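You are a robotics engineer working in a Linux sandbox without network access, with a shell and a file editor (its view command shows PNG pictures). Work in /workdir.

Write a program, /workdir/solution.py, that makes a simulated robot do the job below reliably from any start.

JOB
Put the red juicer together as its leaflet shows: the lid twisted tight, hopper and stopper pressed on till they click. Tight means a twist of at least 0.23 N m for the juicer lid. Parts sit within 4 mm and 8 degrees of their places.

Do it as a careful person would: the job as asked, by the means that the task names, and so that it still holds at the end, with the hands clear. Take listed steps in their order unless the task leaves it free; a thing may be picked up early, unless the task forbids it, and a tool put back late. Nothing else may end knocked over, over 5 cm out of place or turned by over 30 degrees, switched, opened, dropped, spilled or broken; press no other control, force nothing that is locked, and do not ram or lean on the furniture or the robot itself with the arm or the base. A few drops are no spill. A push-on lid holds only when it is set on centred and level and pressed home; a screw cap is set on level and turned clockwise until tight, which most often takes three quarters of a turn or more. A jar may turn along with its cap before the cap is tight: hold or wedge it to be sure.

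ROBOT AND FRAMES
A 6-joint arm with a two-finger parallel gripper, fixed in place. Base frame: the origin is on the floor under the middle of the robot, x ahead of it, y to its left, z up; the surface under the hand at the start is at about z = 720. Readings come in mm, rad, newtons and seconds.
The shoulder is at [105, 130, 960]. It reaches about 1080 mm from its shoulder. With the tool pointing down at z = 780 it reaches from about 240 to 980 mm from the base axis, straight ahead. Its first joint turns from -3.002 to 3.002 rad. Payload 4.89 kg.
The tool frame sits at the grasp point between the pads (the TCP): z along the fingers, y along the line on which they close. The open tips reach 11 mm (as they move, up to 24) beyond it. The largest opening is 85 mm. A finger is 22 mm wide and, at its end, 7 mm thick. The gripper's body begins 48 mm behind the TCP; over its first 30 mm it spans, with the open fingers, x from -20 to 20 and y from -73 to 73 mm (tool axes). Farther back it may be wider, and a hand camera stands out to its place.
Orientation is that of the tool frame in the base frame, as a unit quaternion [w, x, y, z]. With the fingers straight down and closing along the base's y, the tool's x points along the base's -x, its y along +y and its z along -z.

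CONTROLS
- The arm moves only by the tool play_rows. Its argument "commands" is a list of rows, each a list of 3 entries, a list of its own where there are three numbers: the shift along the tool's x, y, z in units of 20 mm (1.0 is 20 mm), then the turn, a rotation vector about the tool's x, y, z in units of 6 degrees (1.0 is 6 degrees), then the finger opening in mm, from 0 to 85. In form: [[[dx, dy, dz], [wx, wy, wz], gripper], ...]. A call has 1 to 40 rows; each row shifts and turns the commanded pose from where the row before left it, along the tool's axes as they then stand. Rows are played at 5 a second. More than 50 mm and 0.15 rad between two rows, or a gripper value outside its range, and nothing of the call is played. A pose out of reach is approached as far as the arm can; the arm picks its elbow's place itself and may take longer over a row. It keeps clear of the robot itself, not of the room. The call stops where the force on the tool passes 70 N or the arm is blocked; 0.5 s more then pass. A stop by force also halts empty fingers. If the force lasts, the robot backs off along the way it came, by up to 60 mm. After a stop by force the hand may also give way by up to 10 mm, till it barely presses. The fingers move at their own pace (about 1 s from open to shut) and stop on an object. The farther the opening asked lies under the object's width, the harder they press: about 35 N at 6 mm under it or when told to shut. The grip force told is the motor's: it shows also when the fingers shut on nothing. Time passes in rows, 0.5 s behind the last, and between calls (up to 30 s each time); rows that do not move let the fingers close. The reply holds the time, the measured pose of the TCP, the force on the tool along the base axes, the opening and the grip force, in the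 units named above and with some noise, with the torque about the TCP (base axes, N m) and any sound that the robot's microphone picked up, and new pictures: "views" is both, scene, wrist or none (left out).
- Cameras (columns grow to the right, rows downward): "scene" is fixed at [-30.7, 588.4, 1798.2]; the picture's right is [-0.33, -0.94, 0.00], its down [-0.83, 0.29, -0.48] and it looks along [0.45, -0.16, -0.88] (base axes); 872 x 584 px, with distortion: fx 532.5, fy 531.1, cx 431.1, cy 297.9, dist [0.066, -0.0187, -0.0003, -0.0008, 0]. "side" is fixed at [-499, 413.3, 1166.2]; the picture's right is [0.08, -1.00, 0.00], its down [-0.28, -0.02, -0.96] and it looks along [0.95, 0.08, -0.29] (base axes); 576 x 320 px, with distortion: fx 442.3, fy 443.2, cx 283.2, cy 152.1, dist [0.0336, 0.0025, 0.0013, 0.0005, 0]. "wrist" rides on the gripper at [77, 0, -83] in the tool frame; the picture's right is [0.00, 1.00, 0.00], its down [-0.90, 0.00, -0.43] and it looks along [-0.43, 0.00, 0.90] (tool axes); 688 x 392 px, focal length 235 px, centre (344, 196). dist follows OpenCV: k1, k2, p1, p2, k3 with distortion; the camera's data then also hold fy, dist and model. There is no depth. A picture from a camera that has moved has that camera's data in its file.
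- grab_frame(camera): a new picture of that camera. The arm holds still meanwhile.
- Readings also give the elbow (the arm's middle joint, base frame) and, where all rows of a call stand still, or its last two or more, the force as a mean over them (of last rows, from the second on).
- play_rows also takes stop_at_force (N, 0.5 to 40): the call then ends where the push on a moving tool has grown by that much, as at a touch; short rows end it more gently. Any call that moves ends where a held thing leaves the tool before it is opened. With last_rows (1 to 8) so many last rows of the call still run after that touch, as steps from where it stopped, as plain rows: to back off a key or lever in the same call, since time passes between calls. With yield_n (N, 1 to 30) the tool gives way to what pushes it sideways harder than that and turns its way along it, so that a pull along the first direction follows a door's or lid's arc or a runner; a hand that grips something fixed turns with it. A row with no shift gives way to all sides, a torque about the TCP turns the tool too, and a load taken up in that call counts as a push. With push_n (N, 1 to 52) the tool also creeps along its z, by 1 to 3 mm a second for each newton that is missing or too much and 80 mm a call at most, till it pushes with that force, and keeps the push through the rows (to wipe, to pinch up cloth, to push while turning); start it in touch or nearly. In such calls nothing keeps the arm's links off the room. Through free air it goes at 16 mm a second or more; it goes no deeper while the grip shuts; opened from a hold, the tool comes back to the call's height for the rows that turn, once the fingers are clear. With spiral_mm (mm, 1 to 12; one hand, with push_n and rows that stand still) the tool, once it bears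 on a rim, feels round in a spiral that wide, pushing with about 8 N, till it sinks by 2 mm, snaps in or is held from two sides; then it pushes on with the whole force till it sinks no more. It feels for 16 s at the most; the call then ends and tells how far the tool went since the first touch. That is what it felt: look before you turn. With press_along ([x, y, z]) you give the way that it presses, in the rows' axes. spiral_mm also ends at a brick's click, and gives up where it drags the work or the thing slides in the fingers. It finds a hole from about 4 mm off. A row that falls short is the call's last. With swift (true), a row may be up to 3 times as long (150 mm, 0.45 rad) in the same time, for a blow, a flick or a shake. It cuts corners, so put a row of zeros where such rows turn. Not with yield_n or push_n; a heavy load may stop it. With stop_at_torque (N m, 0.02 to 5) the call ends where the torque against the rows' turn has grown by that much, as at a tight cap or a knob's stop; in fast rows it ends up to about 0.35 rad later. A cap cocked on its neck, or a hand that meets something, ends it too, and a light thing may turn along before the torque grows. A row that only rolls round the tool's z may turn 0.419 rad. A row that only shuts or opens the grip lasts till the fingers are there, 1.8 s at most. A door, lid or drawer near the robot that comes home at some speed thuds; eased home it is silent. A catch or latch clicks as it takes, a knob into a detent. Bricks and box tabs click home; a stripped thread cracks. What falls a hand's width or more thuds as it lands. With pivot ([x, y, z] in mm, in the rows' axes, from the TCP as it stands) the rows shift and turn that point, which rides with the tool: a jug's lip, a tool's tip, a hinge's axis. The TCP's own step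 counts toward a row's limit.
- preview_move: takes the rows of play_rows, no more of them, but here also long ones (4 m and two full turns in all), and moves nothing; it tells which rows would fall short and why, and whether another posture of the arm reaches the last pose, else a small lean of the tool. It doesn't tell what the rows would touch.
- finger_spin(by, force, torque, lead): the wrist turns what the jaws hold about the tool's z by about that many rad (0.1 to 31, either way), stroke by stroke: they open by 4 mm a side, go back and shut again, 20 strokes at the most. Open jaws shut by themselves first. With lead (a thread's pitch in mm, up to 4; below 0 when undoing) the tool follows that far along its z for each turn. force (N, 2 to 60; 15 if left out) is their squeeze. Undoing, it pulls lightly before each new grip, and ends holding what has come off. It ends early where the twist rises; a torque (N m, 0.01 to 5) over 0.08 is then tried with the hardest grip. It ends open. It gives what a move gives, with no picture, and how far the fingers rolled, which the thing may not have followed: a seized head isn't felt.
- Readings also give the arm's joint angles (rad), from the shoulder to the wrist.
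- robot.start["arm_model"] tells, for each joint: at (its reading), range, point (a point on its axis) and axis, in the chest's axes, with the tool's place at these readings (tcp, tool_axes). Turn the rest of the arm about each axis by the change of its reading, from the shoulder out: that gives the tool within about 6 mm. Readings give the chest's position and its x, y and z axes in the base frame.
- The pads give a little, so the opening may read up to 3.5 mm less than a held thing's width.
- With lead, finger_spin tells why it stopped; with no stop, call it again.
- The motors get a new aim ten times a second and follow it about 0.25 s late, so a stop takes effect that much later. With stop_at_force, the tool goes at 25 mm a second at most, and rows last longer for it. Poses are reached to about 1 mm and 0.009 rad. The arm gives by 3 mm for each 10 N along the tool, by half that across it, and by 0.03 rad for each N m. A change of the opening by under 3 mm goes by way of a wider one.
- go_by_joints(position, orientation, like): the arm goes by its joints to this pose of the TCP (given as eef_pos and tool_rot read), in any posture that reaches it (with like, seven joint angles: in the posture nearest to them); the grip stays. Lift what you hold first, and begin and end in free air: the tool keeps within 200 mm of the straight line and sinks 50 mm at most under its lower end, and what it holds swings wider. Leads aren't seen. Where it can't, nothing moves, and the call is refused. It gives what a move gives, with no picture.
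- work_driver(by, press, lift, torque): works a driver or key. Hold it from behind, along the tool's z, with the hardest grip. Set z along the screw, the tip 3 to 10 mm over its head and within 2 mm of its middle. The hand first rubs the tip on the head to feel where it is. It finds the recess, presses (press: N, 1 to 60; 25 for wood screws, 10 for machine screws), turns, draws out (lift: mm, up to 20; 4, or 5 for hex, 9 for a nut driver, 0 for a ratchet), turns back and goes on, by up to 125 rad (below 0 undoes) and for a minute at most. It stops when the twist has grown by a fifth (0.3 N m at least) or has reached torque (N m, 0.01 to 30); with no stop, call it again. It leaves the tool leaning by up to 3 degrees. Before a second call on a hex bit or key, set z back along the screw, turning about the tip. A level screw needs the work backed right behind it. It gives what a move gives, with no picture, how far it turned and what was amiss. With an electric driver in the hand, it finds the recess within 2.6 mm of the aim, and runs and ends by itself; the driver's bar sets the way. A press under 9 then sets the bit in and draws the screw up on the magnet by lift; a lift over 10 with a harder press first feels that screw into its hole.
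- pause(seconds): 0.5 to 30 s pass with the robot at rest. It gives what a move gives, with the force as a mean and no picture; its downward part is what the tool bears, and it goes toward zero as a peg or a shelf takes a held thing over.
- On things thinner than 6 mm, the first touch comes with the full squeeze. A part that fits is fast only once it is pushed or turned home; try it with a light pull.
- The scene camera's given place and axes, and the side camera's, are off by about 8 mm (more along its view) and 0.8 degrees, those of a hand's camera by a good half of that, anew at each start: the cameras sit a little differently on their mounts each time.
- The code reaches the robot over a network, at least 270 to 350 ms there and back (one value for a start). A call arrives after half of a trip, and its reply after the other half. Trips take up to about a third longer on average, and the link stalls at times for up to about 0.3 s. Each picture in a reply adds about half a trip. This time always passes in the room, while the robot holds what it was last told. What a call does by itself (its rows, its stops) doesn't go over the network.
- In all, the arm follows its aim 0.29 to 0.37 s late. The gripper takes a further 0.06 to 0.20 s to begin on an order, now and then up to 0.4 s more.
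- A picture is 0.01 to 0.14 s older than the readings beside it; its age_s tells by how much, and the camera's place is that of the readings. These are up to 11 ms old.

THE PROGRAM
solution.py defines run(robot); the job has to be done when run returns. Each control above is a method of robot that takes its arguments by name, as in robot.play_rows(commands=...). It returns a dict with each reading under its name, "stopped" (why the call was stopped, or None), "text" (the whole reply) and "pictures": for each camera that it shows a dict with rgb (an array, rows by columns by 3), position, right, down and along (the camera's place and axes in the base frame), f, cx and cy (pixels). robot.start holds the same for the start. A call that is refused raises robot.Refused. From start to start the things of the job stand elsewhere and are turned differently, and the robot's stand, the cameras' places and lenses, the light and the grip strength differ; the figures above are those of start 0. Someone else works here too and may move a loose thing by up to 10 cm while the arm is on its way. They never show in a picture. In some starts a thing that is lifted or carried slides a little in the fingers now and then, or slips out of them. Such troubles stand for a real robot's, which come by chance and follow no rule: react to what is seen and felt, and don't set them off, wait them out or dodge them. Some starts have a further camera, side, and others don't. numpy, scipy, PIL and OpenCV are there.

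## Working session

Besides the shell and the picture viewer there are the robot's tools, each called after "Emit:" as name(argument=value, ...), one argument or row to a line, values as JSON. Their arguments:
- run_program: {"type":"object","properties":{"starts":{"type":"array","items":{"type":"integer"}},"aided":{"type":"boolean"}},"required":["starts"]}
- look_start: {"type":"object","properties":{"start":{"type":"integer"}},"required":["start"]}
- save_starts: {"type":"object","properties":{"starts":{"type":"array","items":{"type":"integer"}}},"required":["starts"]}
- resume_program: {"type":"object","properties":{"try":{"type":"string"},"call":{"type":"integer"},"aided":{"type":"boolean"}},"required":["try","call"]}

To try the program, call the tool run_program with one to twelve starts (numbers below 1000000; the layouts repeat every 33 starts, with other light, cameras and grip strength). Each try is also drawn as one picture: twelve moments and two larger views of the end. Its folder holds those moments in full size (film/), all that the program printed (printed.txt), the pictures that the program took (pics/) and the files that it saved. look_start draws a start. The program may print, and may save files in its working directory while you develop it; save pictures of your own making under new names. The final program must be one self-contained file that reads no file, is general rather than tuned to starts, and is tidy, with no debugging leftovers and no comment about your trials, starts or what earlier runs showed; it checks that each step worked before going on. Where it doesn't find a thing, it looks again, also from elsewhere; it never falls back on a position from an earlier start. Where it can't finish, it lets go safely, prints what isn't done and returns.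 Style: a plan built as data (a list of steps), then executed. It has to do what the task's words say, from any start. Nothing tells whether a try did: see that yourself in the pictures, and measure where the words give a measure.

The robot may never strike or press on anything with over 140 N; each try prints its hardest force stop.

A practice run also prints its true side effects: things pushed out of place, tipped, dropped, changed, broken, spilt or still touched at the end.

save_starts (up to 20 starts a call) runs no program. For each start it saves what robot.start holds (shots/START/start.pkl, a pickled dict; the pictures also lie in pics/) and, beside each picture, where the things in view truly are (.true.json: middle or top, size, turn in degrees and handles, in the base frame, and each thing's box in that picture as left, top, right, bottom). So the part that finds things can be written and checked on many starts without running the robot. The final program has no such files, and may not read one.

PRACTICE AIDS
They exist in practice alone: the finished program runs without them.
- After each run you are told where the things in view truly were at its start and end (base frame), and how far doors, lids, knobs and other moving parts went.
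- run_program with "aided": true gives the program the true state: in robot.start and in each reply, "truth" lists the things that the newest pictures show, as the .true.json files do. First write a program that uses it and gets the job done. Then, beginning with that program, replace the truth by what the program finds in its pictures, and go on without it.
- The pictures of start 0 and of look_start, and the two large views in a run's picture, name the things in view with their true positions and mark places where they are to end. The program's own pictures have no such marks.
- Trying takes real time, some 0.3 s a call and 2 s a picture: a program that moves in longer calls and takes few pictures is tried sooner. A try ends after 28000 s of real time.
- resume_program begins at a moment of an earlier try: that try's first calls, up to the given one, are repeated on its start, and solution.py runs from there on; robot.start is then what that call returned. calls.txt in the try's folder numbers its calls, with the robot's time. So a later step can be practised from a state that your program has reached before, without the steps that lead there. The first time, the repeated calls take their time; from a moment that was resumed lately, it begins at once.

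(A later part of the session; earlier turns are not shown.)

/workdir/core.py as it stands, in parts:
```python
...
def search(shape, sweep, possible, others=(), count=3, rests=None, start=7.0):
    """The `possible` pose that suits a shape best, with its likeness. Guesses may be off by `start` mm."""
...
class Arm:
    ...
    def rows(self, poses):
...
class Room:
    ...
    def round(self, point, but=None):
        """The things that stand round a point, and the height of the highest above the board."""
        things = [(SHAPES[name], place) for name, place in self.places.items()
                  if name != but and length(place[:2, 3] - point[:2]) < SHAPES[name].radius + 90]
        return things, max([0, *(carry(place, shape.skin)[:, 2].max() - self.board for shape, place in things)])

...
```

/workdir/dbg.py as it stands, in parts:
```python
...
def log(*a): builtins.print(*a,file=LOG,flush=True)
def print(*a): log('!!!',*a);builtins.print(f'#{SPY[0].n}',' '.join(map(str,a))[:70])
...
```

View /workdir/v/a.png

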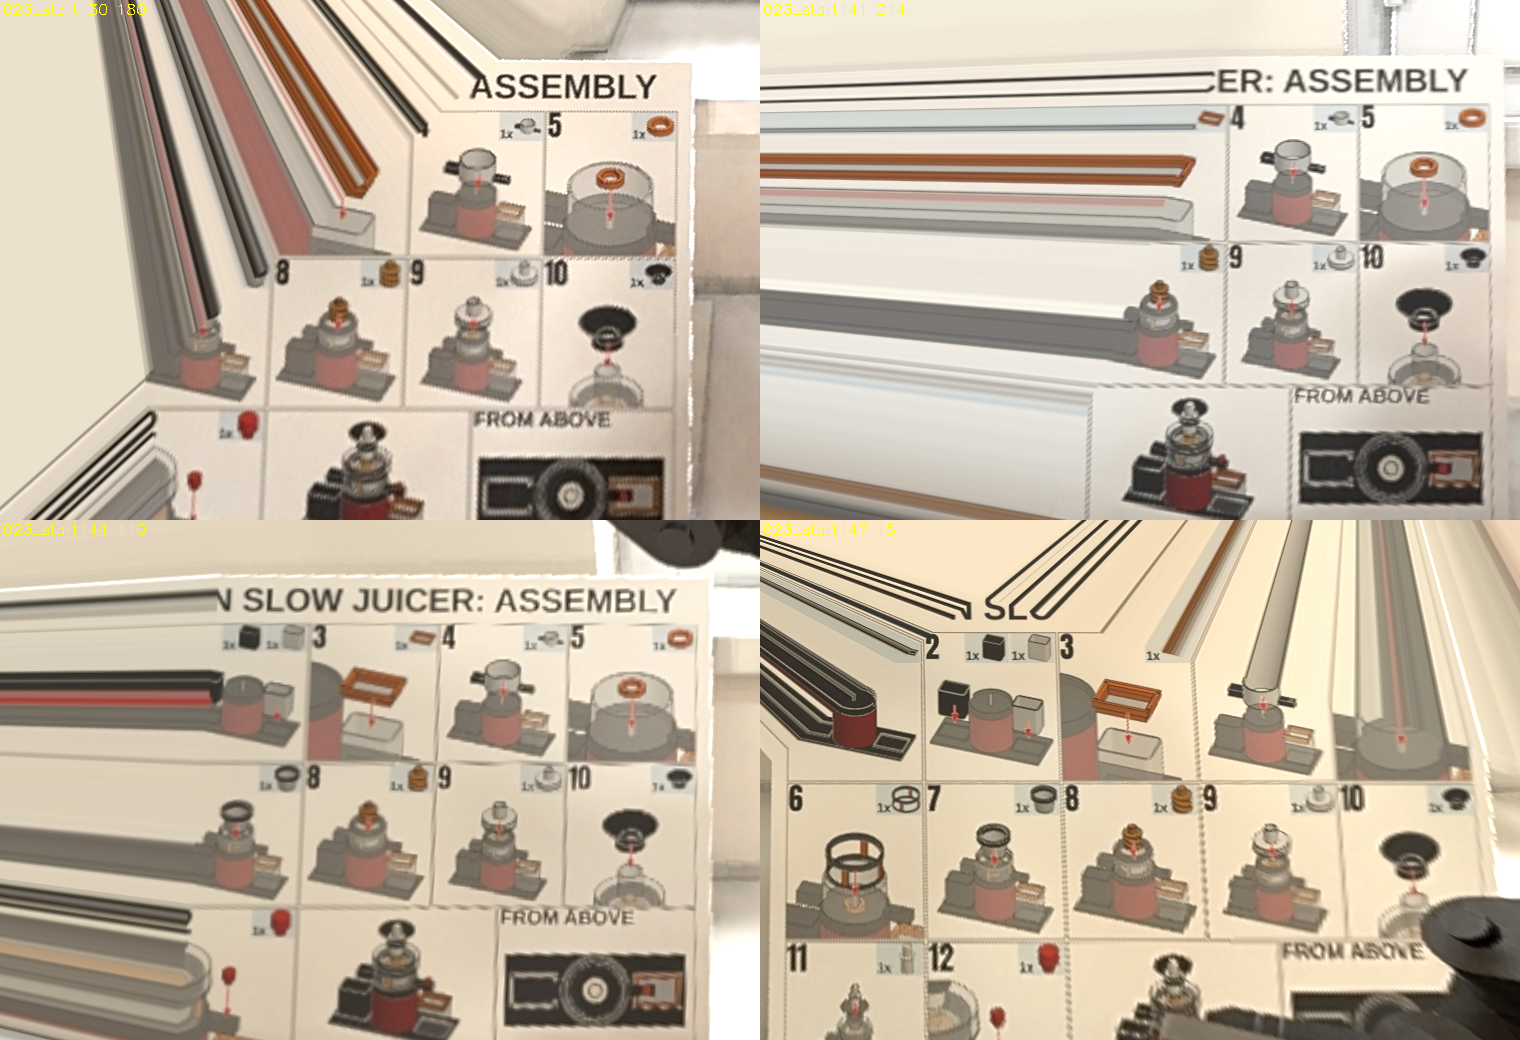

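Emit:
run_program(
  starts=[149,150,151,152,153,154,155,156,157,158,159,160],
)

```text
start 149: the program ran to its end; ended at 903 s after 258 calls; force stops 0; side effects: none; picture: runs/024_start149/film.png
truly, at the start (base frame, mm): juice jug middle [723.0, 328.0, 772.0], turned 73.0 degrees; pulp cup middle [802.0, 119.0, 772.0], turned -172.0 degrees; froth sieve middle [553.0, 211.0, 739.0], turned -44.0 degrees; juicer bowl middle [364.0, 771.0, 762.0], turned -45.0 degrees; hub seal middle [307.0, 428.0, 729.0], turned -80.0 degrees; wiper frame middle [82.0, 773.0, 753.0], turned -170.0 degrees; strainer cone middle [737.0, 548.0, 761.0], turned 99.0 degrees; juicer auger middle [199.0, 469.0, 754.0], turned 87.0 degrees; food pusher middle [462.0, 378.0, 772.0], turned 58.0 degrees; juicer lid middle [274.0, 635.0, 770.0], turned -45.0 degrees; feed hopper middle [967.0, 292.0, 747.0], turned -91.0 degrees; drip stopper middle [829.0, 433.0, 731.0], turned 163.0 degrees; packing ring middle [511.0, 342.0, 733.0], turned 135.0 degrees; juicer base middle [536.0, 508.0, 815.0], turned -45.0 degrees
truly, at the end (base frame, mm): juice jug middle [617.0, 426.0, 782.0], turned -45.0 degrees; pulp cup middle [453.0, 589.0, 782.0], turned 135.0 degrees; froth sieve middle [617.0, 425.0, 825.0], turned -45.0 degrees; juicer bowl middle [537.0, 506.0, 897.0], turned -45.0 degrees; hub seal middle [536.0, 507.0, 873.0], turned 129.0 degrees; wiper frame middle [537.0, 507.0, 894.0], turned -169.0 degrees; strainer cone middle [535.0, 507.0, 905.0], turned 101.0 degrees; juicer auger middle [536.0, 508.0, 912.0], turned 84.0 degrees; food pusher middle [535.0, 507.0, 1003.0], turned 58.0 degrees; juicer lid middle [536.0, 507.0, 962.0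], turned -135.0 degrees; feed hopper middle [536.0, 507.0, 1012.0], turned -92.0 degrees; drip stopper middle [604.0, 439.0, 886.0], turned -107.0 degrees
#39 the arm was stopped on its way (stopped in row 12: the held thing left
#107 the arm was stopped on its way (stopped in row 9: the held thing left 
#258 The juicer is put together.

start 150: the program ran to its end; ended at 847 s after 234 calls; force stops 0; side effects: none; picture: runs/024_start150/film.png
truly, at the start (base frame, mm): juice jug middle [672.0, 153.0, 772.0], turned -93.0 degrees; pulp cup middle [818.0, 42.0, 772.0], turned -140.0 degrees; froth sieve middle [481.0, 167.0, 731.0], turned 43.0 degrees; juicer bowl middle [435.0, 701.0, 762.0], turned -45.0 degrees; hub seal middle [771.0, 286.0, 733.0], turned -175.0 degrees; wiper frame middle [204.0, 712.0, 754.0], turned 41.0 degrees; strainer cone middle [901.0, 352.0, 763.0], turned 130.0 degrees; juicer auger middle [430.0, 239.0, 754.0], turned 162.0 degrees; food pusher middle [695.0, 514.0, 772.0], turned -121.0 degrees; juicer lid middle [284.0, 477.0, 770.0], turned -53.0 degrees; feed hopper middle [991.0, 228.0, 750.0], turned 95.0 degrees; drip stopper middle [402.0, 318.0, 731.0], turned -165.0 degrees
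truly, at the end (base frame, mm): juice jug middle [687.0, 355.0, 782.0], turned 135.0 degrees; pulp cup middle [526.0, 518.0, 782.0], turned 135.0 degrees; froth sieve middle [687.0, 355.0, 825.0], turned -44.0 degrees; juicer bowl middle [608.0, 435.0, 897.0], turned -44.0 degrees; hub seal middle [607.0, 437.0, 873.0], turned -174.0 degrees; wiper frame middle [608.0, 436.0, 894.0], turned 41.0 degrees; strainer cone middle [607.0, 437.0, 905.0], turned 134.0 degrees; juicer auger middle [607.0, 437.0, 912.0], turned -173.0 degrees; food pusher middle [606.0, 437.0, 1003.0], turned -121.0 degrees; juicer lid middle [607.0, 437.0, 961.0], turned -141.0 degrees; feed hopper middle [607.0, 437.0, 1012.0], turned 95.0 degrees; drip stopper middle [676.0, 370.0, 886.0], turned -88.0 degrees
#190 there is no clear way for the hand
#234 The juicer is put together.

start 151: the program ran to its end; ended at 850 s after 241 calls; force stops 0; side effects: none; picture: runs/024_start151/film.png
truly, at the start (base frame, mm): juice jug middle [649.0, 342.0, 772.0], turned -24.0 degrees; pulp cup middle [725.0, 263.0, 772.0], turned 53.0 degrees; froth sieve middle [532.0, 292.0, 739.0], turned -45.0 degrees; juicer bowl middle [306.0, 788.0, 762.0], turned 148.0 degrees; hub seal middle [694.0, 419.0, 733.0], turned -76.0 degrees; wiper frame middle [42.0, 780.0, 754.0], turned -162.0 degrees; strainer cone middle [598.0, 168.0, 765.0], turned 137.0 degrees; juicer auger middle [370.0, 364.0, 759.0], turned -59.0 degrees; food pusher middle [629.0, 651.0, 764.0], turned 89.0 degrees; juicer lid middle [254.0, 479.0, 769.0], turned -4.0 degrees; feed hopper middle [892.0, 264.0, 750.0], turned -74.0 degrees; drip stopper middle [416.0, 445.0, 739.0], turned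 40.0 degrees; juicer base middle [501.0, 543.0, 815.0], turned -45.0 degrees; packing ring middle [476.0, 377.0, 733.0], turned 135.0 degrees
truly, at the end (base frame, mm): juice jug middle [583.0, 461.0, 782.0], turned -45.0 degrees; pulp cup middle [421.0, 624.0, 782.0], turned -45.0 degrees; froth sieve middle [584.0, 461.0, 825.0], turned -45.0 degrees; juicer bowl middle [502.0, 541.0, 897.0], turned -44.0 degrees; hub seal middle [500.0, 543.0, 873.0], turned -77.0 degrees; wiper frame middle [502.0, 543.0, 894.0], turned -163.0 degrees; strainer cone middle [500.0, 543.0, 905.0], turned 138.0 degrees; juicer auger middle [501.0, 543.0, 912.0], turned -52.0 degrees; food pusher middle [501.0, 542.0, 1003.0], turned 104.0 degrees; juicer lid middle [501.0, 543.0, 962.0], turned -95.0 degrees; feed hopper middle [501.0, 543.0, 1012.0], turned -59.0 degrees; drip stopper middle [569.0, 476.0, 886.0], turned 86.0 degrees
#64 the bowl has slipped out
#241 The juicer is put together.

start 152: the program ran to its end; ended at 819 s after 232 calls; force stops 0; side effects: none; picture: runs/024_start152/film.png
truly, at the start (base frame, mm): juice jug middle [878.0, 250.0, 772.0], turned 138.0 degrees; pulp cup middle [885.0, 511.0, 770.0], turned -85.0 degrees; froth sieve middle [750.0, 241.0, 739.0], turned -46.0 degrees; juicer bowl middle [506.0, 771.0, 762.0], turned -45.0 degrees; hub seal middle [616.0, 254.0, 725.0], turned -160.0 degrees; wiper frame middle [298.0, 721.0, 754.0], turned 55.0 degrees; strainer cone middle [938.0, 115.0, 765.0], turned -124.0 degrees; juicer auger middle [436.0, 467.0, 762.0], turned -135.0 degrees; food pusher middle [329.0, 476.0, 741.0], turned -36.0 degrees; juicer lid middle [416.0, 635.0, 770.0], turned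 -45.0 degrees; feed hopper middle [948.0, 387.0, 750.0], turned 32.0 degrees; drip stopper middle [728.0, 593.0, 739.0], turned 174.0 degrees
truly, at the end (base frame, mm): juice jug middle [760.0, 426.0, 782.0], turned 135.0 degrees; pulp cup middle [596.0, 590.0, 782.0], turned 135.0 degrees; froth sieve middle [760.0, 425.0, 825.0], turned -44.0 degrees; juicer bowl middle [679.0, 506.0, 897.0], turned -44.0 degrees; hub seal middle [677.0, 508.0, 873.0], turned -160.0 degrees; wiper frame middle [678.0, 507.0, 894.0], turned 56.0 degrees; strainer cone middle [677.0, 507.0, 905.0], turned -123.0 degrees; juicer auger middle [677.0, 508.0, 912.0], turned -155.0 degrees; food pusher middle [678.0, 508.0, 1003.0], turned 97.0 degrees; juicer lid middle [678.0, 508.0, 961.0], turned -133.0 degrees; feed hopper middle [678.0, 508.0, 1012.0], turned 31.0 degrees; drip stopper middle [746.0, 441.0, 886.0], turned -64.0 degrees
#19 aside stopper
#232 The juicer is put together.

start 153: the program ran to its end; ended at 850 s after 234 calls; force stops 0; side effects: none; picture: runs/024_start153/film.png
truly, at the start (base frame, mm): juice jug middle [498.0, 108.0, 764.0], turned 164.0 degrees; pulp cup middle [691.0, 74.0, 772.0], turned 73.0 degrees; froth sieve middle [391.0, 217.0, 731.0], turned -49.0 degrees; juicer bowl middle [329.0, 736.0, 762.0], turned -45.0 degrees; hub seal middle [622.0, 520.0, 733.0], turned 26.0 degrees; wiper frame middle [81.0, 787.0, 752.0], turned -174.0 degrees; strainer cone middle [722.0, 464.0, 763.0], turned 129.0 degrees; juicer auger middle [270.0, 400.0, 760.0], turned -121.0 degrees; food pusher middle [578.0, 217.0, 772.0], turned -134.0 degrees; juicer lid middle [212.0, 530.0, 770.0], turned 144.0 degrees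; feed hopper middle [873.0, 184.0, 750.0], turned 80.0 degrees; drip stopper middle [324.0, 615.0, 739.0], turned -137.0 degrees; packing ring middle [476.0, 306.0, 733.0], turned 135.0 degrees; juicer base middle [501.0, 472.0, 815.0], turned -45.0 degrees
truly, at the end (base frame, mm): juice jug middle [581.0, 391.0, 782.0], turned 135.0 degrees; pulp cup middle [419.0, 554.0, 782.0], turned -45.0 degrees; froth sieve middle [580.0, 391.0, 825.0], turned -45.0 degrees; juicer bowl middle [502.0, 470.0, 897.0], turned -45.0 degrees; hub seal middle [500.0, 472.0, 873.0], turned 27.0 degrees; wiper frame middle [501.0, 472.0, 894.0], turned -174.0 degrees; strainer cone middle [501.0, 473.0, 905.0], turned 129.0 degrees; juicer auger middle [501.0, 472.0, 912.0], turned -112.0 degrees; food pusher middle [500.0, 471.0, 1003.0], turned -113.0 degrees; juicer lid middle [501.0, 472.0, 962.0], turned 56.0 degrees; feed hopper middle [501.0, 472.0, 1012.0], turned 95.0 degrees; drip stopper middle [569.0, 404.0, 886.0], turned -76.0 degrees
#22 the pulp cup has slipped out
#66 the arm was stopped on its way (stopped in row 16: the held thing left
#234 The juicer is put together.

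start 154: the program ran to its end; ended at 825 s after 234 calls; force stops 0; side effects: none; picture: runs/024_start154/film.png
truly, at the start (base frame, mm): juice jug middle [569.0, 173.0, 772.0], turned 154.0 degrees; pulp cup middle [759.0, 445.0, 769.0], turned 31.0 degrees; froth sieve middle [376.0, 236.0, 731.0], turned 179.0 degrees; juicer bowl middle [258.0, 807.0, 762.0], turned -45.0 degrees; hub seal middle [556.0, 656.0, 725.0], turned 52.0 degrees; wiper frame middle [20.0, 759.0, 754.0], turned 86.0 degrees; strainer cone middle [643.0, 545.0, 763.0], turned -32.0 degrees; juicer auger middle [163.0, 549.0, 762.0], turned 134.0 degrees; food pusher middle [94.0, 623.0, 772.0], turned -155.0 degrees; juicer lid middle [175.0, 694.0, 770.0], turned 134.0 degrees; feed hopper middle [835.0, 253.0, 748.0], turned 11.0 degrees; drip stopper middle [334.0, 373.0, 739.0], turned 56.0 degrees; juicer base middle [430.0, 543.0, 815.0], turned -45.0 degrees; oak board middle [398.0, 525.0, 724.0], turned -45.0 degrees; packing ring middle [405.0, 377.0, 733.0], turned 135.0 degrees
truly, at the end (base frame, mm): juice jug middle [511.0, 461.0, 782.0], turned 135.0 degrees; pulp cup middle [349.0, 623.0, 782.0], turned -44.0 degrees; froth sieve middle [513.0, 461.0, 825.0], turned 136.0 degrees; juicer bowl middle [431.0, 541.0, 897.0], turned -45.0 degrees; hub seal middle [430.0, 543.0, 873.0], turned 51.0 degrees; wiper frame middle [429.0, 543.0, 894.0], turned 85.0 degrees; strainer cone middle [430.0, 543.0, 905.0], turned -31.0 degrees; juicer auger middle [430.0, 543.0, 912.0], turned 136.0 degrees; food pusher middle [430.0, 543.0, 1003.0], turned -177.0 degrees; juicer lid middle [430.0, 543.0, 962.0], turned 47.0 degrees; feed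 hopper middle [430.0, 543.0, 1012.0], turned 24.0 degrees; drip stopper middle [498.0, 476.0, 886.0], turned 116.0 degrees
#186 the arm was stopped on its way (stopped in row 10: the held thing left
#234 The juicer is put together.

start 155: the program ran to its end; ended at 858 s after 238 calls; force stops 0; side effects: none; picture: runs/024_start155/film.png
truly, at the start (base frame, mm): juice jug middle [411.0, 387.0, 770.0], turned -180.0 degrees; pulp cup middle [660.0, 211.0, 772.0], turned -119.0 degrees; froth sieve middle [733.0, 313.0, 739.0], turned 171.0 degrees; juicer bowl middle [364.0, 842.0, 762.0], turned -45.0 degrees; hub seal middle [268.0, 499.0, 725.0], turned 117.0 degrees; wiper frame middle [104.0, 779.0, 754.0], turned 73.0 degrees; strainer cone middle [781.0, 457.0, 765.0], turned -53.0 degrees; juicer auger middle [335.0, 454.0, 758.0], turned 161.0 degrees; food pusher middle [722.0, 671.0, 741.0], turned 138.0 degrees; juicer lid middle [202.0, 628.0, 770.0], turned -114.0 degrees; feed hopper middle [890.0, 233.0, 747.0], turned 25.0 degrees; drip stopper middle [653.0, 338.0, 739.0], turned 135.0 degrees
truly, at the end (base frame, mm): juice jug middle [618.0, 498.0, 782.0], turned 135.0 degrees; pulp cup middle [455.0, 660.0, 782.0], turned 136.0 degrees; froth sieve middle [617.0, 497.0, 825.0], turned 135.0 degrees; juicer bowl middle [537.0, 577.0, 897.0], turned -45.0 degrees; hub seal middle [536.0, 578.0, 873.0], turned 117.0 degrees; wiper frame middle [536.0, 578.0, 894.0], turned 73.0 degrees; strainer cone middle [534.0, 579.0, 905.0], turned -52.0 degrees; juicer auger middle [536.0, 578.0, 912.0], turned 144.0 degrees; food pusher middle [535.0, 579.0, 1003.0], turned 138.0 degrees; juicer lid middle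 [535.0, 578.0, 962.0], turned 159.0 degrees; feed hopper middle [535.0, 578.0, 1012.0], turned 53.0 degrees; drip stopper middle [603.0, 511.0, 886.0], turned -135.0 degrees
#21 aside pusher
#238 The juicer is put together.

start 156: the program ran to its end; ended at 794 s after 228 calls; force stops 0; side effects: none; picture: runs/024_start156/film.png
truly, at the start (base frame, mm): juice jug middle [710.0, 255.0, 772.0], turned -46.0 degrees; pulp cup middle [635.0, 136.0, 772.0], turned 59.0 degrees; froth sieve middle [600.0, 221.0, 739.0], turned -141.0 degrees; juicer bowl middle [364.0, 771.0, 762.0], turned -45.0 degrees; hub seal middle [665.0, 527.0, 733.0], turned -161.0 degrees; wiper frame middle [92.0, 797.0, 752.0], turned -120.0 degrees; strainer cone middle [870.0, 311.0, 765.0], turned -23.0 degrees; juicer auger middle [352.0, 318.0, 754.0], turned -31.0 degrees; food pusher middle [492.0, 195.0, 764.0], turned -126.0 degrees; juicer lid middle [223.0, 580.0, 770.0], turned -52.0 degrees; feed hopper middle [831.0, 127.0, 750.0], turned 116.0 degrees; drip stopper middle [292.0, 480.0, 739.0], turned 100.0 degrees
truly, at the end (base frame, mm): juice jug middle [616.0, 427.0, 782.0], turned -45.0 degrees; pulp cup middle [454.0, 590.0, 782.0], turned -46.0 degrees; froth sieve middle [617.0, 427.0, 825.0], turned 135.0 degrees; juicer bowl middle [537.0, 506.0, 897.0], turned -44.0 degrees; wiper frame middle [537.0, 507.0, 894.0], turned -117.0 degrees; strainer cone middle [535.0, 509.0, 905.0], turned -23.0 degrees; juicer auger middle [536.0, 508.0, 912.0], turned -33.0 degrees; food pusher middle [534.0, 508.0, 1003.0], turned -96.0 degrees; juicer lid middle [535.0, 508.0, 962.0], turned -140.0 degrees; feed hopper middle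 [535.0, 508.0, 1012.0], turned 146.0 degrees; drip stopper middle [604.0, 441.0, 886.0], turned 172.0 degrees
#228 The juicer is put together.

start 157: the program ran to its end; ended at 934 s after 259 calls; force stops 0; side effects: none; picture: runs/024_start157/film.png
truly, at the start (base frame, mm): juice jug middle [598.0, 656.0, 770.0], turned 54.0 degrees; pulp cup middle [634.0, 241.0, 772.0], turned -77.0 degrees; froth sieve middle [468.0, 330.0, 739.0], turned -62.0 degrees; juicer bowl middle [293.0, 842.0, 762.0], turned -45.0 degrees; hub seal middle [398.0, 491.0, 733.0], turned 52.0 degrees; wiper frame middle [9.0, 845.0, 753.0], turned -166.0 degrees; strainer cone middle [764.0, 458.0, 765.0], turned 96.0 degrees; juicer auger middle [288.0, 511.0, 762.0], turned -7.0 degrees; food pusher middle [220.0, 473.0, 742.0], turned -77.0 degrees; juicer lid middle [136.0, 601.0, 769.0], turned -77.0 degrees; feed hopper middle [856.0, 262.0, 747.0], turned 8.0 degrees; drip stopper middle [388.0, 378.0, 739.0], turned -176.0 degrees
truly, at the end (base frame, mm): juice jug middle [546.0, 498.0, 782.0], turned 135.0 degrees; pulp cup middle [385.0, 660.0, 782.0], turned 135.0 degrees; froth sieve middle [546.0, 497.0, 825.0], turned -45.0 degrees; juicer bowl middle [467.0, 577.0, 897.0], turned -46.0 degrees; hub seal middle [466.0, 578.0, 873.0], turned 50.0 degrees; wiper frame middle [467.0, 578.0, 894.0], turned -168.0 degrees; strainer cone middle [467.0, 578.0, 905.0], turned 94.0 degrees; juicer auger middle [466.0, 578.0, 912.0], turned 9.0 degrees; food pusher middle [466.0, 578.0, 1003.0], turned 15.0 degrees; juicer lid middle [466.0, 578.0, 962.0], turned -165.0 degrees; feed hopper middle [466.0, 578.0, 1012.0], turned 20.0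 degrees; drip stopper middle [533.0, 509.0, 886.0], turned -105.0 degrees
#83 aside hub seal
#259 The juicer is put together.

start 158: the program ran to its end; ended at 877 s after 261 calls; force stops 0; side effects: none; picture: runs/024_start158/film.png
truly, at the start (base frame, mm): juice jug middle [664.0, 132.0, 772.0], turned 36.0 degrees; pulp cup middle [755.0, 71.0, 772.0], turned 90.0 degrees; froth sieve middle [391.0, 270.0, 736.0], turned 179.0 degrees; juicer bowl middle [329.0, 736.0, 762.0], turned -45.0 degrees; hub seal middle [444.0, 166.0, 725.0], turned -106.0 degrees; wiper frame middle [101.0, 804.0, 753.0], turned 57.0 degrees; strainer cone middle [798.0, 337.0, 765.0], turned -177.0 degrees; juicer auger middle [246.0, 361.0, 754.0], turned -150.0 degrees; food pusher middle [312.0, 469.0, 772.0], turned 138.0 degrees; juicer lid middle [192.0, 550.0, 770.0], turned -20.0 degrees; feed hopper middle [905.0, 169.0, 747.0], turned -165.0 degrees; drip stopper middle [588.0, 144.0, 739.0], turned 100.0 degrees
truly, at the end (base frame, mm): juice jug middle [582.0, 391.0, 782.0], turned -45.0 degrees; pulp cup middle [419.0, 554.0, 782.0], turned -45.0 degrees; froth sieve middle [582.0, 392.0, 825.0], turned 135.0 degrees; juicer bowl middle [501.0, 472.0, 897.0], turned -46.0 degrees; hub seal middle [500.0, 473.0, 873.0], turned -107.0 degrees; wiper frame middle [501.0, 474.0, 894.0], turned 57.0 degrees; strainer cone middle [500.0, 474.0, 905.0], turned -178.0 degrees; juicer auger middle [501.0, 472.0, 912.0], turned -158.0 degrees; food pusher middle [499.0, 473.0, 1003.0], turned 139.0 degrees; juicer lid middle [500.0, 473.0, 961.0], turned -111.0 degrees; feed hopper middle [500.0, 473.0, 1012.0], turned -166.0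 degrees; drip stopper middle [567.0, 404.0, 886.0], turned -156.0 degrees
#49 the froth sieve is no longer where it was
#133 the strainer does not sit in its place
#148 the strainer does not sit in its place
#261 The juicer is put together.

start 159: the program ran to its end; ended at 790 s after 208 calls; force stops 0; side effects: none; picture: runs/024_start159/film.png
truly, at the start (base frame, mm): juice jug middle [767.0, 238.0, 772.0], turned -33.0 degrees; pulp cup middle [751.0, 574.0, 770.0], turned -159.0 degrees; froth sieve middle [622.0, 288.0, 739.0], turned -60.0 degrees; juicer bowl middle [364.0, 842.0, 762.0], turned -45.0 degrees; hub seal middle [316.0, 606.0, 733.0], turned 61.0 degrees; wiper frame middle [131.0, 900.0, 753.0], turned -150.0 degrees; strainer cone middle [697.0, 371.0, 765.0], turned 140.0 degrees; juicer auger middle [674.0, 658.0, 758.0], turned -11.0 degrees; food pusher middle [271.0, 479.0, 764.0], turned -177.0 degrees; juicer lid middle [192.0, 641.0, 770.0], turned 37.0 degrees; feed hopper middle [911.0, 301.0, 750.0], turned -28.0 degrees; drip stopper middle [509.0, 294.0, 731.0], turned -24.0 degrees
truly, at the end (base frame, mm): juice jug middle [618.0, 496.0, 782.0], turned -45.0 degrees; pulp cup middle [454.0, 660.0, 782.0], turned 136.0 degrees; froth sieve middle [619.0, 497.0, 825.0], turned -44.0 degrees; juicer bowl middle [538.0, 576.0, 897.0], turned -44.0 degrees; hub seal middle [536.0, 578.0, 873.0], turned 60.0 degrees; wiper frame middle [537.0, 578.0, 894.0], turned -156.0 degrees; strainer cone middle [536.0, 579.0, 905.0], turned 143.0 degrees; juicer auger middle [536.0, 578.0, 912.0], turned -33.0 degrees; food pusher middle [536.0, 577.0, 1003.0], turned -177.0 degrees; juicer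 lid middle [536.0, 578.0, 961.0], turned -51.0 degrees; feed hopper middle [536.0, 578.0, 1012.0], turned -28.0 degrees; drip stopper middle [605.0, 511.0, 886.0], turned 66.0 degrees
truly, parts that move: brown box back bottom flap turns from 90 (shut) to 0 (open) degrees: 0 at the start, 0 to 0 on the way, 0 at the end; brown box left bottom flap turns from 90 (shut) to 0 (open) degrees: 0 at the start, 0 to 0 on the way, 0 at the end
#208 The juicer is put together.

start 160: the program ran to its end; ended at 789 s after 221 calls; force stops 0; side effects: none; picture: runs/024_start160/film.png
truly, at the start (base frame, mm): juice jug middle [763.0, 265.0, 772.0], turned 23.0 degrees; pulp cup middle [980.0, 232.0, 772.0], turned -36.0 degrees; froth sieve middle [639.0, 257.0, 739.0], turned -45.0 degrees; juicer bowl middle [435.0, 771.0, 762.0], turned -45.0 degrees; hub seal middle [307.0, 510.0, 730.0], turned 44.0 degrees; wiper frame middle [204.0, 740.0, 754.0], turned -165.0 degrees; strainer cone middle [898.0, 434.0, 763.0], turned 109.0 degrees; juicer auger middle [454.0, 299.0, 754.0], turned -3.0 degrees; food pusher middle [514.0, 387.0, 772.0], turned -137.0 degrees; juicer lid middle [345.0, 635.0, 770.0], turned -45.0 degrees; feed hopper middle [723.0, 129.0, 750.0], turned -141.0 degrees; drip stopper middle [561.0, 195.0, 731.0], turned 64.0 degrees
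truly, at the end (base frame, mm): juice jug middle [689.0, 426.0, 782.0], turned -45.0 degrees; pulp cup middle [527.0, 589.0, 782.0], turned -45.0 degrees; froth sieve middle [690.0, 426.0, 825.0], turned -45.0 degrees; juicer bowl middle [608.0, 506.0, 897.0], turned -44.0 degrees; hub seal middle [605.0, 507.0, 873.0], turned 45.0 degrees; wiper frame middle [606.0, 509.0, 894.0], turned -176.0 degrees; strainer cone middle [607.0, 508.0, 905.0], turned 106.0 degrees; juicer auger middle [607.0, 508.0, 912.0], turned 6.0 degrees; food pusher middle [606.0, 508.0, 1003.0], turned -107.0 degrees; juicer lid middle [606.0, 508.0, 961.0], turned -134.0 degrees; feed hopper middle [606.0, 508.0, 1012.0], turned -110.0 degrees; drip stopper middle [675.0, 441.0, 886.0], turned -161.0 degrees
#221 The juicer is put together.
```

```bash
cd /workdir; grep -B16 -A22 "no clear way" runs/024_start150/log.txt | cut -c1-160; echo -------; grep -A62 "===== strainer" runs/024_start158/log.txt | grep -v "^measure\|P  \[.*w8[45]" | cut -c1-150 | head -70
```

```text
measure hopper 607.1,436.4,990.3 y-45 t0.0 0.76
SITS hopper True [-0.1 -0.1 -0.3] tilt 0.0 yaw 0.0 click True
SITS hopper True [-0.1 -0.1 -0.3] tilt 0.0 yaw 0.0 click True
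===== pusher
  #183 play13P  [708.3,514.8,873.0]F[-0.5,0.7,0.4] w85.1
  #184 play21P  [719.3,528.3,870.9]F[0.5,-0.2,0.6] w85.1
measure pusher 695.2,514.2,729.0 y-45 t0.0 0.73
pick pusher w26 pitch45 roll54
  #185 play40  [726.7,483.6,849.0]F[0.0,0.5,0.3] w43.9
  #186 play1P  [726.7,483.6,849.1]F[0.9,-0.9,0.5] w43.9
measure pusher 695.1,514.1,728.7 y-45 t0.0 0.73
  #187 play1 stop6 [704.9,502.7,820.2]F[-0.2,0.4,0.1] w43.9
  #188 play2P stop6 [702.6,507.5,815.3]F[-0.7,-0.5,0.2] w43.9
  #189 play4  [702.6,507.4,815.3]F[0.5,0.1,0.4] w25.3
  #190 play3P  [703.6,506.9,849.4]F[-0.7,0.1,-1.0] w25.3
inhand [-0.3,-0.4,-2.2]r[-0.1,0.2,0.0] at 696.1,513.3,761.3 y-45 t0.3 0.66
!!! there is no clear way for the hand
  #191 play2P  [703.9,508.0,859.7]F[-0.1,0.8,-0.2] w25.3
inhand [-0.3,-0.5,-2.7]r[-0.2,0.1,0.0] at 696.4,514.3,771.1 y-45 t0.4 0.65
  #192 play28P  [243.0,574.3,834.8]F[-0.4,1.0,-0.7] w25.3
inhand [-0.2,-0.6,-2.4]r[-0.3,0.0,0.0] at 233.3,574.1,746.5 y0 t0.2 0.59
lower 233.8,573.1,728.3 y0 t0.0 drop 0.0
  #193 play2 stop6 [244.3,574.7,821.7]F[0.2,-0.1,0.6] w25.3
  #194 play2 stop6 [244.5,573.5,821.9]F[-0.3,0.4,-0.3] w25.3
  #195 play2P stop5 [244.2,572.6,815.1]F[0.6,0.5,1.0] w25.3 stopped in row 2: FORCE
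inhand [-0.1,-0.6,-2.3]r[-0.3,-0.1,0.0] at 233.8,572.3,727.0 y0 t0.2 0.61
lowered [0.0,-0.9,-1.3]r[-0.1,0.2,0.1]
  #196 play3  [244.2,572.6,815.1]F[0.8,0.2,-0.7] w35.8
  #197 play1 stop12 [276.9,573.0,845.7]F[-0.1,0.9,-0.3] w35.8
===== pusher
  #198 play8P  [239.0,573.8,840.8]F[0.1,0.1,-0.1] w85.3
  #199 play15P  [231.4,577.0,839.7]F[-0.9,1.4,-0.2] w85.3
measure pusher 233.9,572.6,728.6 y0 t0.0 0.69
pick pusher w26 pitch0 roll0
  #200 play11P  [234.4,572.9,866.9]F[-0.4,-0.4,0.2] w44.3
measure pusher 234.0,572.5,728.6 y0 t0.0 0.69
  #201 play1 stop6 [232.9,571.1,826.9]F[0.4,1.5,0.1] w44.3
  #202 play2P stop6 [234.3,573.5,818.2]F[-0.2,-0.4,0.6] w44.3
  #203 play4  [234.2,573.5,818.4]F[0.6,-0.2,-0.1] w25.3
-------
===== strainer
pick strainer w13.5 pitch0 roll-3
  #119 play7P  [810.5,291.3,865.6]F[-1.1,-0.5,0.1] w31.5
  #120 play1 stop6 [808.8,293.9,826.2]F[-0.4,-0.2,-0.5] w31.5
  #121 play2P stop6 [811.2,290.2,815.8]F[0.2,0.1,-0.2] w31.5
  #122 play4  [811.3,290.2,816.0]F[-0.1,0.0,0.6] w12.6
  #123 play3P  [810.6,288.7,850.2]F[0.5,-0.5,-0.4] w12.6
inhand [0.2,-0.3,1.2]r[0.0,0.3,0.1] at 797.8,334.2,762.4 y-45 t0.5 0.72
  #124 play19P  [511.9,428.1,1035.9]F[-0.2,0.3,-0.6] w12.6
inhand [0.3,-0.4,1.2]r[-0.0,0.3,0.1] at 499.9,472.9,947.8 y-45 t0.2 0.62
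lower 500.3,472.5,867.2 y-45 t0.0 drop 2.0
  #125 play2 stop6 [511.9,426.1,1021.0]F[0.3,-0.2,-1.3] w12.6
  #126 play2 stop6 [513.2,427.7,1021.7]F[0.4,-0.1,0.2] w12.6
  #127 play2 stop6 [513.3,427.9,1021.1]F[0.8,-0.4,-1.1] w12.6
  #128 play2 stop6 [512.0,427.0,1021.1]F[0.2,-1.0,-0.4] w12.6
  #129 play3P stop5 [511.6,428.2,955.2]F[0.5,-0.9,0.4] w13.1 stopped in row 3: FORCE
inhand [-4.2,-1.7,4.3]r[-0.9,4.1,0.1] at 495.6,476.1,870.6 y-45 t4.0 0.72
lowered [-5.8,-0.7,3.4]r[-0.4,3.9,0.2]
  #130 play3  [511.6,428.2,955.2]F[-0.3,0.6,-0.5] w23.7
  #131 play1 stop12 [510.1,426.8,1001.2]F[-0.3,0.4,0.0] w23.7
SITS strainer False [-3.5  0.   3.3] tilt 4.2 yaw 0.2 click False
SITS strainer False [-3.6 -0.5  3.3] tilt 4.2 yaw 0.3 click False
!!! the strainer does not sit in its place
  #134 play1 stop12 [499.7,478.8,1045.4]F[0.1,0.8,-0.5] w85.0
===== strainer
SITS strainer False [-3.5 -0.5  3.2] tilt 4.2 yaw 0.3 click False
SITS strainer False [-3.6 -0.5  3.2] tilt 4.2 yaw 0.2 click False
pick strainer w13.5 pitch0 roll-8
  #137 play5P  [469.8,503.0,1010.8]F[0.5,-0.5,0.3] w31.7
  #138 play1 stop6 [467.3,505.7,968.5]F[1.1,-0.7,-0.6] w31.7
  #139 play2P stop6 [466.5,506.2,963.2]F[0.3,-0.3,0.1] w31.7
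  #140 play4  [466.6,506.1,963.2]F[0.2,-0.4,0.1] w13.6
  #141 play3P  [467.0,502.7,1000.6]F[0.8,-0.1,-0.9] w13.6
inhand [-0.6,-0.6,-0.6]r[-0.1,0.0,-0.1] at 494.9,473.9,907.8 y-45 t4.3 0.62
  #142 play2P  [465.4,505.2,1035.1]F[0.3,-0.1,-0.3] w13.6
inhand [-0.8,-0.7,-0.5]r[-0.1,0.1,-0.1] at 498.2,472.1,945.6 y-45 t0.2 0.66
lower 500.7,472.7,867.2 y-45 t0.0 drop 0.0
  #143 play2 stop6 [468.5,506.7,1023.1]F[0.7,-0.2,-0.8] w13.6
  #144 play3P stop5 [469.0,503.5,955.4]F[0.8,1.2,0.9] w14.4 stopped in row 3: FORCE
inhand [-0.1,-2.4,1.8]r[-1.6,-1.0,-0.1] at 502.6,468.5,868.8 y-44 t2.0 0.34
lowered [4.3,-1.7,1.6]r[-1.1,-1.7,0.3]
  #145 play3  [469.0,503.4,955.6]F[0.2,0.1,-0.1] w23.6
  #146 play1 stop12 [468.6,502.8,1000.1]F[-0.4,-0.4,0.2] w23.6
SITS strainer False [5.8 0.2 4. ] tilt 5.7 yaw 0.3 click False
SITS strainer False [5.3 0.4 4. ] tilt 5.7 yaw 0.1 click False
!!! the strainer does not sit in its place
  #149 play1 stop12 [507.7,470.1,1046.6]F[-0.1,0.3,-0.3] w85.1
===== strainer
SITS strainer False [5.4 0.3 4. ] tilt 5.7 yaw 0.1 click False
SITS strainer False [5.3 0.5 4. ] tilt 5.7 yaw 0.2 click False
pick strainer w13.5 pitch0 roll2
  #152 play3P  [522.0,432.9,1010.9]F[0.0,-0.2,-0.4] w32.2
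  #153 play1 stop6 [524.4,431.8,972.1]F[-0.5,-0.1,0.7] w32.2
  #154 play2P stop6 [525.9,430.5,964.3]F[0.6,-0.4,0.4] w32.2
  #155 play4  [525.8,430.8,964.4]F[-0.2,0.1,-0.1] w13.6
  #156 play3P  [524.4,432.2,1000.0]F[-0.3,0.3,-1.1] w13.6
inhand [-0.7,-2.0,0.8]r[-0.7,0.7,-0.1] at 505.7,466.0,907.5 y-45 t5.4 0.69
  #157 play2P  [524.9,431.6,1032.1]F[-0.7,-0.2,-0.5] w13.6
inhand [-0.5,-2.3,1.0]r[-0.9,0.6,-0.1] at 500.4,471.2,943.7 y-45 t0.2 0.64
lower 500.9,472.0,867.2 y-45 t0.0 drop 0.0
  #158 play2 stop6 [525.5,431.7,1022.5]F[0.4,0.6,-0.3] w13.6
  #159 play2 stop6 [524.8,431.7,1020.8]F[0.1,0.7,-0.8] w13.6
  #160 play3P stop5 [524.6,433.1,955.8]F[0.1,0.9,0.5] w13.6 stopped in row 3: FORCE
inhand [-2.4,-1.5,2.8]r[-0.2,2.3,-0.2] at 499.3,475.5,869.6 y-45 t2.1 0.72
lowered [-3.6,1.5,2.4]r[0.9,1.9,0.2]
  #161 play3  [524.6,433.2,955.8]F[0.2,-0.9,-1.2] w24.0
  #162 play1 stop12 [523.4,433.5,1001.9]F[-0.3,-0.2,-0.9] w24.0
SITS strainer True [-1.7  0.8  0.7] tilt 0.0 yaw 0.2 click False
SITS strainer True [-1.7  0.8  0.7] tilt 0.0 yaw 0.2 click False
===== auger
```

```bash
cd /workdir && mkdir -p src_024 && cp src/*.py src_024/ && cat build.py && python3 - <<'E'
import ast,re,collections
s=open('core.py').read();t=ast.parse(s)
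used=collections.Counter()
for n in ast.walk(t):
    if isinstance(n,ast.Name) and isinstance(n.ctx,ast.Load): used[n.id]+=1
    if isinstance(n,ast.Attribute) and isinstance(n.ctx,ast.Load): used[n.attr]+=1
for n in ast.walk(t):
    if isinstance(n,(ast.FunctionDef,ast.ClassDef)) and not used[n.name] and not n.name.startswith('__'): print('unused def',n.name)
    if isinstance(n,ast.Attribute) and isinstance(n.ctx,ast.Store) and not used[n.attr]: print('unused attr',n.attr)
    if isinstance(n,ast.alias) and not used[n.asname or n.name]: print('unused import',n.name)
    if isinstance(n,ast.FunctionDef):
        loads={m.id for m in ast.walk(n) if isinstance(m,ast.Name) and isinstance(m.ctx,ast.Load)}
        names={m.id for m in ast.walk(n) if isinstance(m,ast.Name) and isinstance(m.ctx,ast.Store)}|{a.arg for a in n.args.args}
        for x in names-loads-{'_','self'}: print('unused local',n.name,x)
for n in t.body:
    if isinstance(n,ast.Assign):
        for m in ast.walk(n.targets[0]):
            if isinstance(m,ast.Name) and not used[m.id]: print('unused const',m.id)
print(max(map(len,s.split('\n'))),len(s.split('\n')))
print([l for l in s.split('\n') if re.search(r'open\(|pickle|trial|start \d|debug|TODO|truth',l)])
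E
grep -n "print(" core.py
```

```text
import sys,glob
parts=sorted(glob.glob('/workdir/src/*.py'))
s=''.join(open(p).read() for p in parts)
open('/workdir/core.py','w').write(s)
for extra in sys.argv[1:]: s+='\n\n'+open(extra).read()
open('/workdir/solution.py','w').write(s)
unused def run
unused attr top_corner
120 1798
[]
1762:                print(trouble)
1768:                        print(further)
1792:        print(f"Giving up: {trouble}.")
1796:        print(f"The hand is not clear: {trouble}.")
1797:    print("Not done: " + ", ".join(step.part for step in left) if left else "The juicer is put together.")
```

```bash
cd /workdir && python3 - <<'E'
import re,glob,numpy as np
n=0;picks=0;rows=[]
for p in sorted(glob.glob('runs/01[5-9]_*/log.txt')+glob.glob('runs/02*_*/log.txt')):
    L=open(p).read().split('\n');n+=1;name=None;base=None
    for i,l in enumerate(L):
        if l.startswith('calibrate True'): base=np.array(l.split()[5].split(','),float)
        if l.startswith('pick '): name=l[5:].split(' w')[0];picks+=1;k=0
        if l.startswith('  #') and name: k+=1
        if 'held thing left' in l and l.startswith('  #'):
            pos=np.array(re.search(r'\[(.*?)\]F',l)[1].split(','),float)
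            rows.append((round(np.hypot(*(pos-base)[:2])),round(pos[2]),name,p[5:-8],re.search(r'play\d+',l)[0],re.search(r'row \d+',l)[0],'OK' if any('put together' in x for x in L) else 'FAIL'))
print(n,'runs',picks,'picks',len(rows),'slips')
for r in sorted(rows)[:22]: print(r)
E
```

```text
120 runs 1488 picks 70 slips
(3, 1035, 'auger', '015_start60', 'play1', 'row 1', 'FAIL')
(5, 1038, 'auger', '015_start60', 'play3', 'row 3', 'FAIL')
(6, 956, 'hub seal', '018_start94', 'play21', 'row 19', 'OK')
(19, 1024, 'pulp cup', '015_start50', 'play30', 'row 21', 'OK')
(26, 1023, 'pulp cup', '021_start125', 'play35', 'row 25', 'OK')
(47, 1006, 'pulp cup', '015_start59', 'play35', 'row 24', 'OK')
(53, 1049, 'strainer', '020_start112', 'play17', 'row 17', 'FAIL')
(90, 969, 'hub seal', '022_start135', 'play15', 'row 9', 'OK')
(114, 886, 'froth sieve', '017_start80', 'play16', 'row 16', 'OK')
(114, 902, 'froth sieve', '024_start153', 'play17', 'row 16', 'OK')
(114, 920, 'froth sieve', '018_start92', 'play15', 'row 13', 'OK')
(115, 846, 'pulp cup', '018_start85', 'play28', 'row 28', 'OK')
(115, 999, 'auger', '019_start101', 'play17', 'row 12', 'OK')
(116, 868, 'juice jug', '021_start125', 'play19', 'row 18', 'OK')
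(116, 890, 'froth sieve', '020_start111', 'play22', 'row 22', 'OK')
(119, 870, 'froth sieve', '022_start100', 'play2', 'row 2', 'OK')
(125, 863, 'pulp cup', '015_start50', 'play3', 'row 3', 'OK')
(140, 971, 'auger', '020_start117', 'play16', 'row 10', 'OK')
(145, 862, 'juice jug', '017_start83', 'play34', 'row 26', 'OK')
(148, 1049, 'pusher', '015_start50', 'play16', 'row 8', 'OK')
(155, 840, 'auger', '019_start102', 'play3', 'row 3', 'OK')
(155, 883, 'hub seal', '024_start149', 'play19', 'row 9', 'OK')
```

```bash
cd /workdir && ls && wc -l src/*.py && cat build.py && cat ed.py && grep -n "top_corner" src/*.py; grep -n "self.reply" src/*.py; grep -n "twist" src/*.py
```

```text
ba.py
build.py
collect.py
core.py
core_old.py
d24.pkl
d7.py
dbg.py
dev.py
e1.py
e10.py
e11.py
e12.py
e13.py
e14.py
e15.py
e2.py
e3.py
e4.py
e5.py
e6.py
e7.py
e8.py
e9.py
ed.py
ex1.py
ex_close.py
ex_err.py
ex_job.py
fake.py
fit7.pkl
geo.py
lg.sh
log.txt
m2.py
pics
prof.py
runs
shots
shots.pkl
shots.py
show.py
solution.py
src
src_019
src_024
start0
t1.py
t10.py
t11.py
t12.py
t13.py
t14.py
t15.py
t16.py
t17.py
t18.py
t19.py
t2.py
t20.py
t21.py
t22.py
t23.py
t24.py
t25.py
t26.py
t27.py
t3.py
t30.py
t31.py
t32.py
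t33.py
t34.py
t35.py
t36.py
t37.py
t38.py
t39.py
t4.py
t40.py
t41.py
t42.py
t43.py
t44.py
t45.py
t46.py
t47.py
t48.py
t5.py
t6.py
t7.py
t8.py
t9.py
tr.py
v
  340 src/a_shapes.py
  178 src/b_sight.py
  174 src/c_find.py
  172 src/d_arm.py
  176 src/e_room.py
  141 src/f_grips.py
  185 src/g_eyes.py
  431 src/h_job.py
 1797 total
import sys,glob
parts=sorted(glob.glob('/workdir/src/*.py'))
s=''.join(open(p).read() for p in parts)
open('/workdir/core.py','w').write(s)
for extra in sys.argv[1:]: s+='\n\n'+open(extra).read()
open('/workdir/solution.py','w').write(s)
def sub(path,a,b):
    path='/workdir/src/'+path if path[1]=='_' else path
    s=open(path).read();assert s.count(a)==1,(path,a[:60],s.count(a));open(path,'w').write(s.replace(a,b))
def between(path,a,b,new):
    path='/workdir/src/'+path if path[1]=='_' else path
    s=open(path).read();assert s.count(a)==1,(path,a,s.count(a));i=s.index(a);j=s.index(b,i+1) if b else len(s);open(path,'w').write(s[:i]+new+s[j:])
src/a_shapes.py:93:        self.top_corner = corners.max(0)
src/d_arm.py:100:        self.reply = reply
src/d_arm.py:172:        return self.reply.get("fingers rolled", 0), "torque" in (self.stopped or "")
src/d_arm.py:168:    def twist(self, torque):
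src/h_job.py:168:    finish: str = ""   # "key", "twist", "press", or "tap" should it hang askew
src/h_job.py:181:    Step("lid", "bowl", (0, 0, 57), entry=12, finish="twist"),
src/h_job.py:312:        if step.finish == "twist":
src/h_job.py:313:            self.twist(step)
src/h_job.py:321:        """Measure anew how the bowl is turned, which the lid's twist may have changed."""
src/h_job.py:330:    def twist(self, step):
src/h_job.py:337:        tight = any(arm.twist(TWIST)[1] for _ in range(3)) and arm.twist(TWIST)[1]
```

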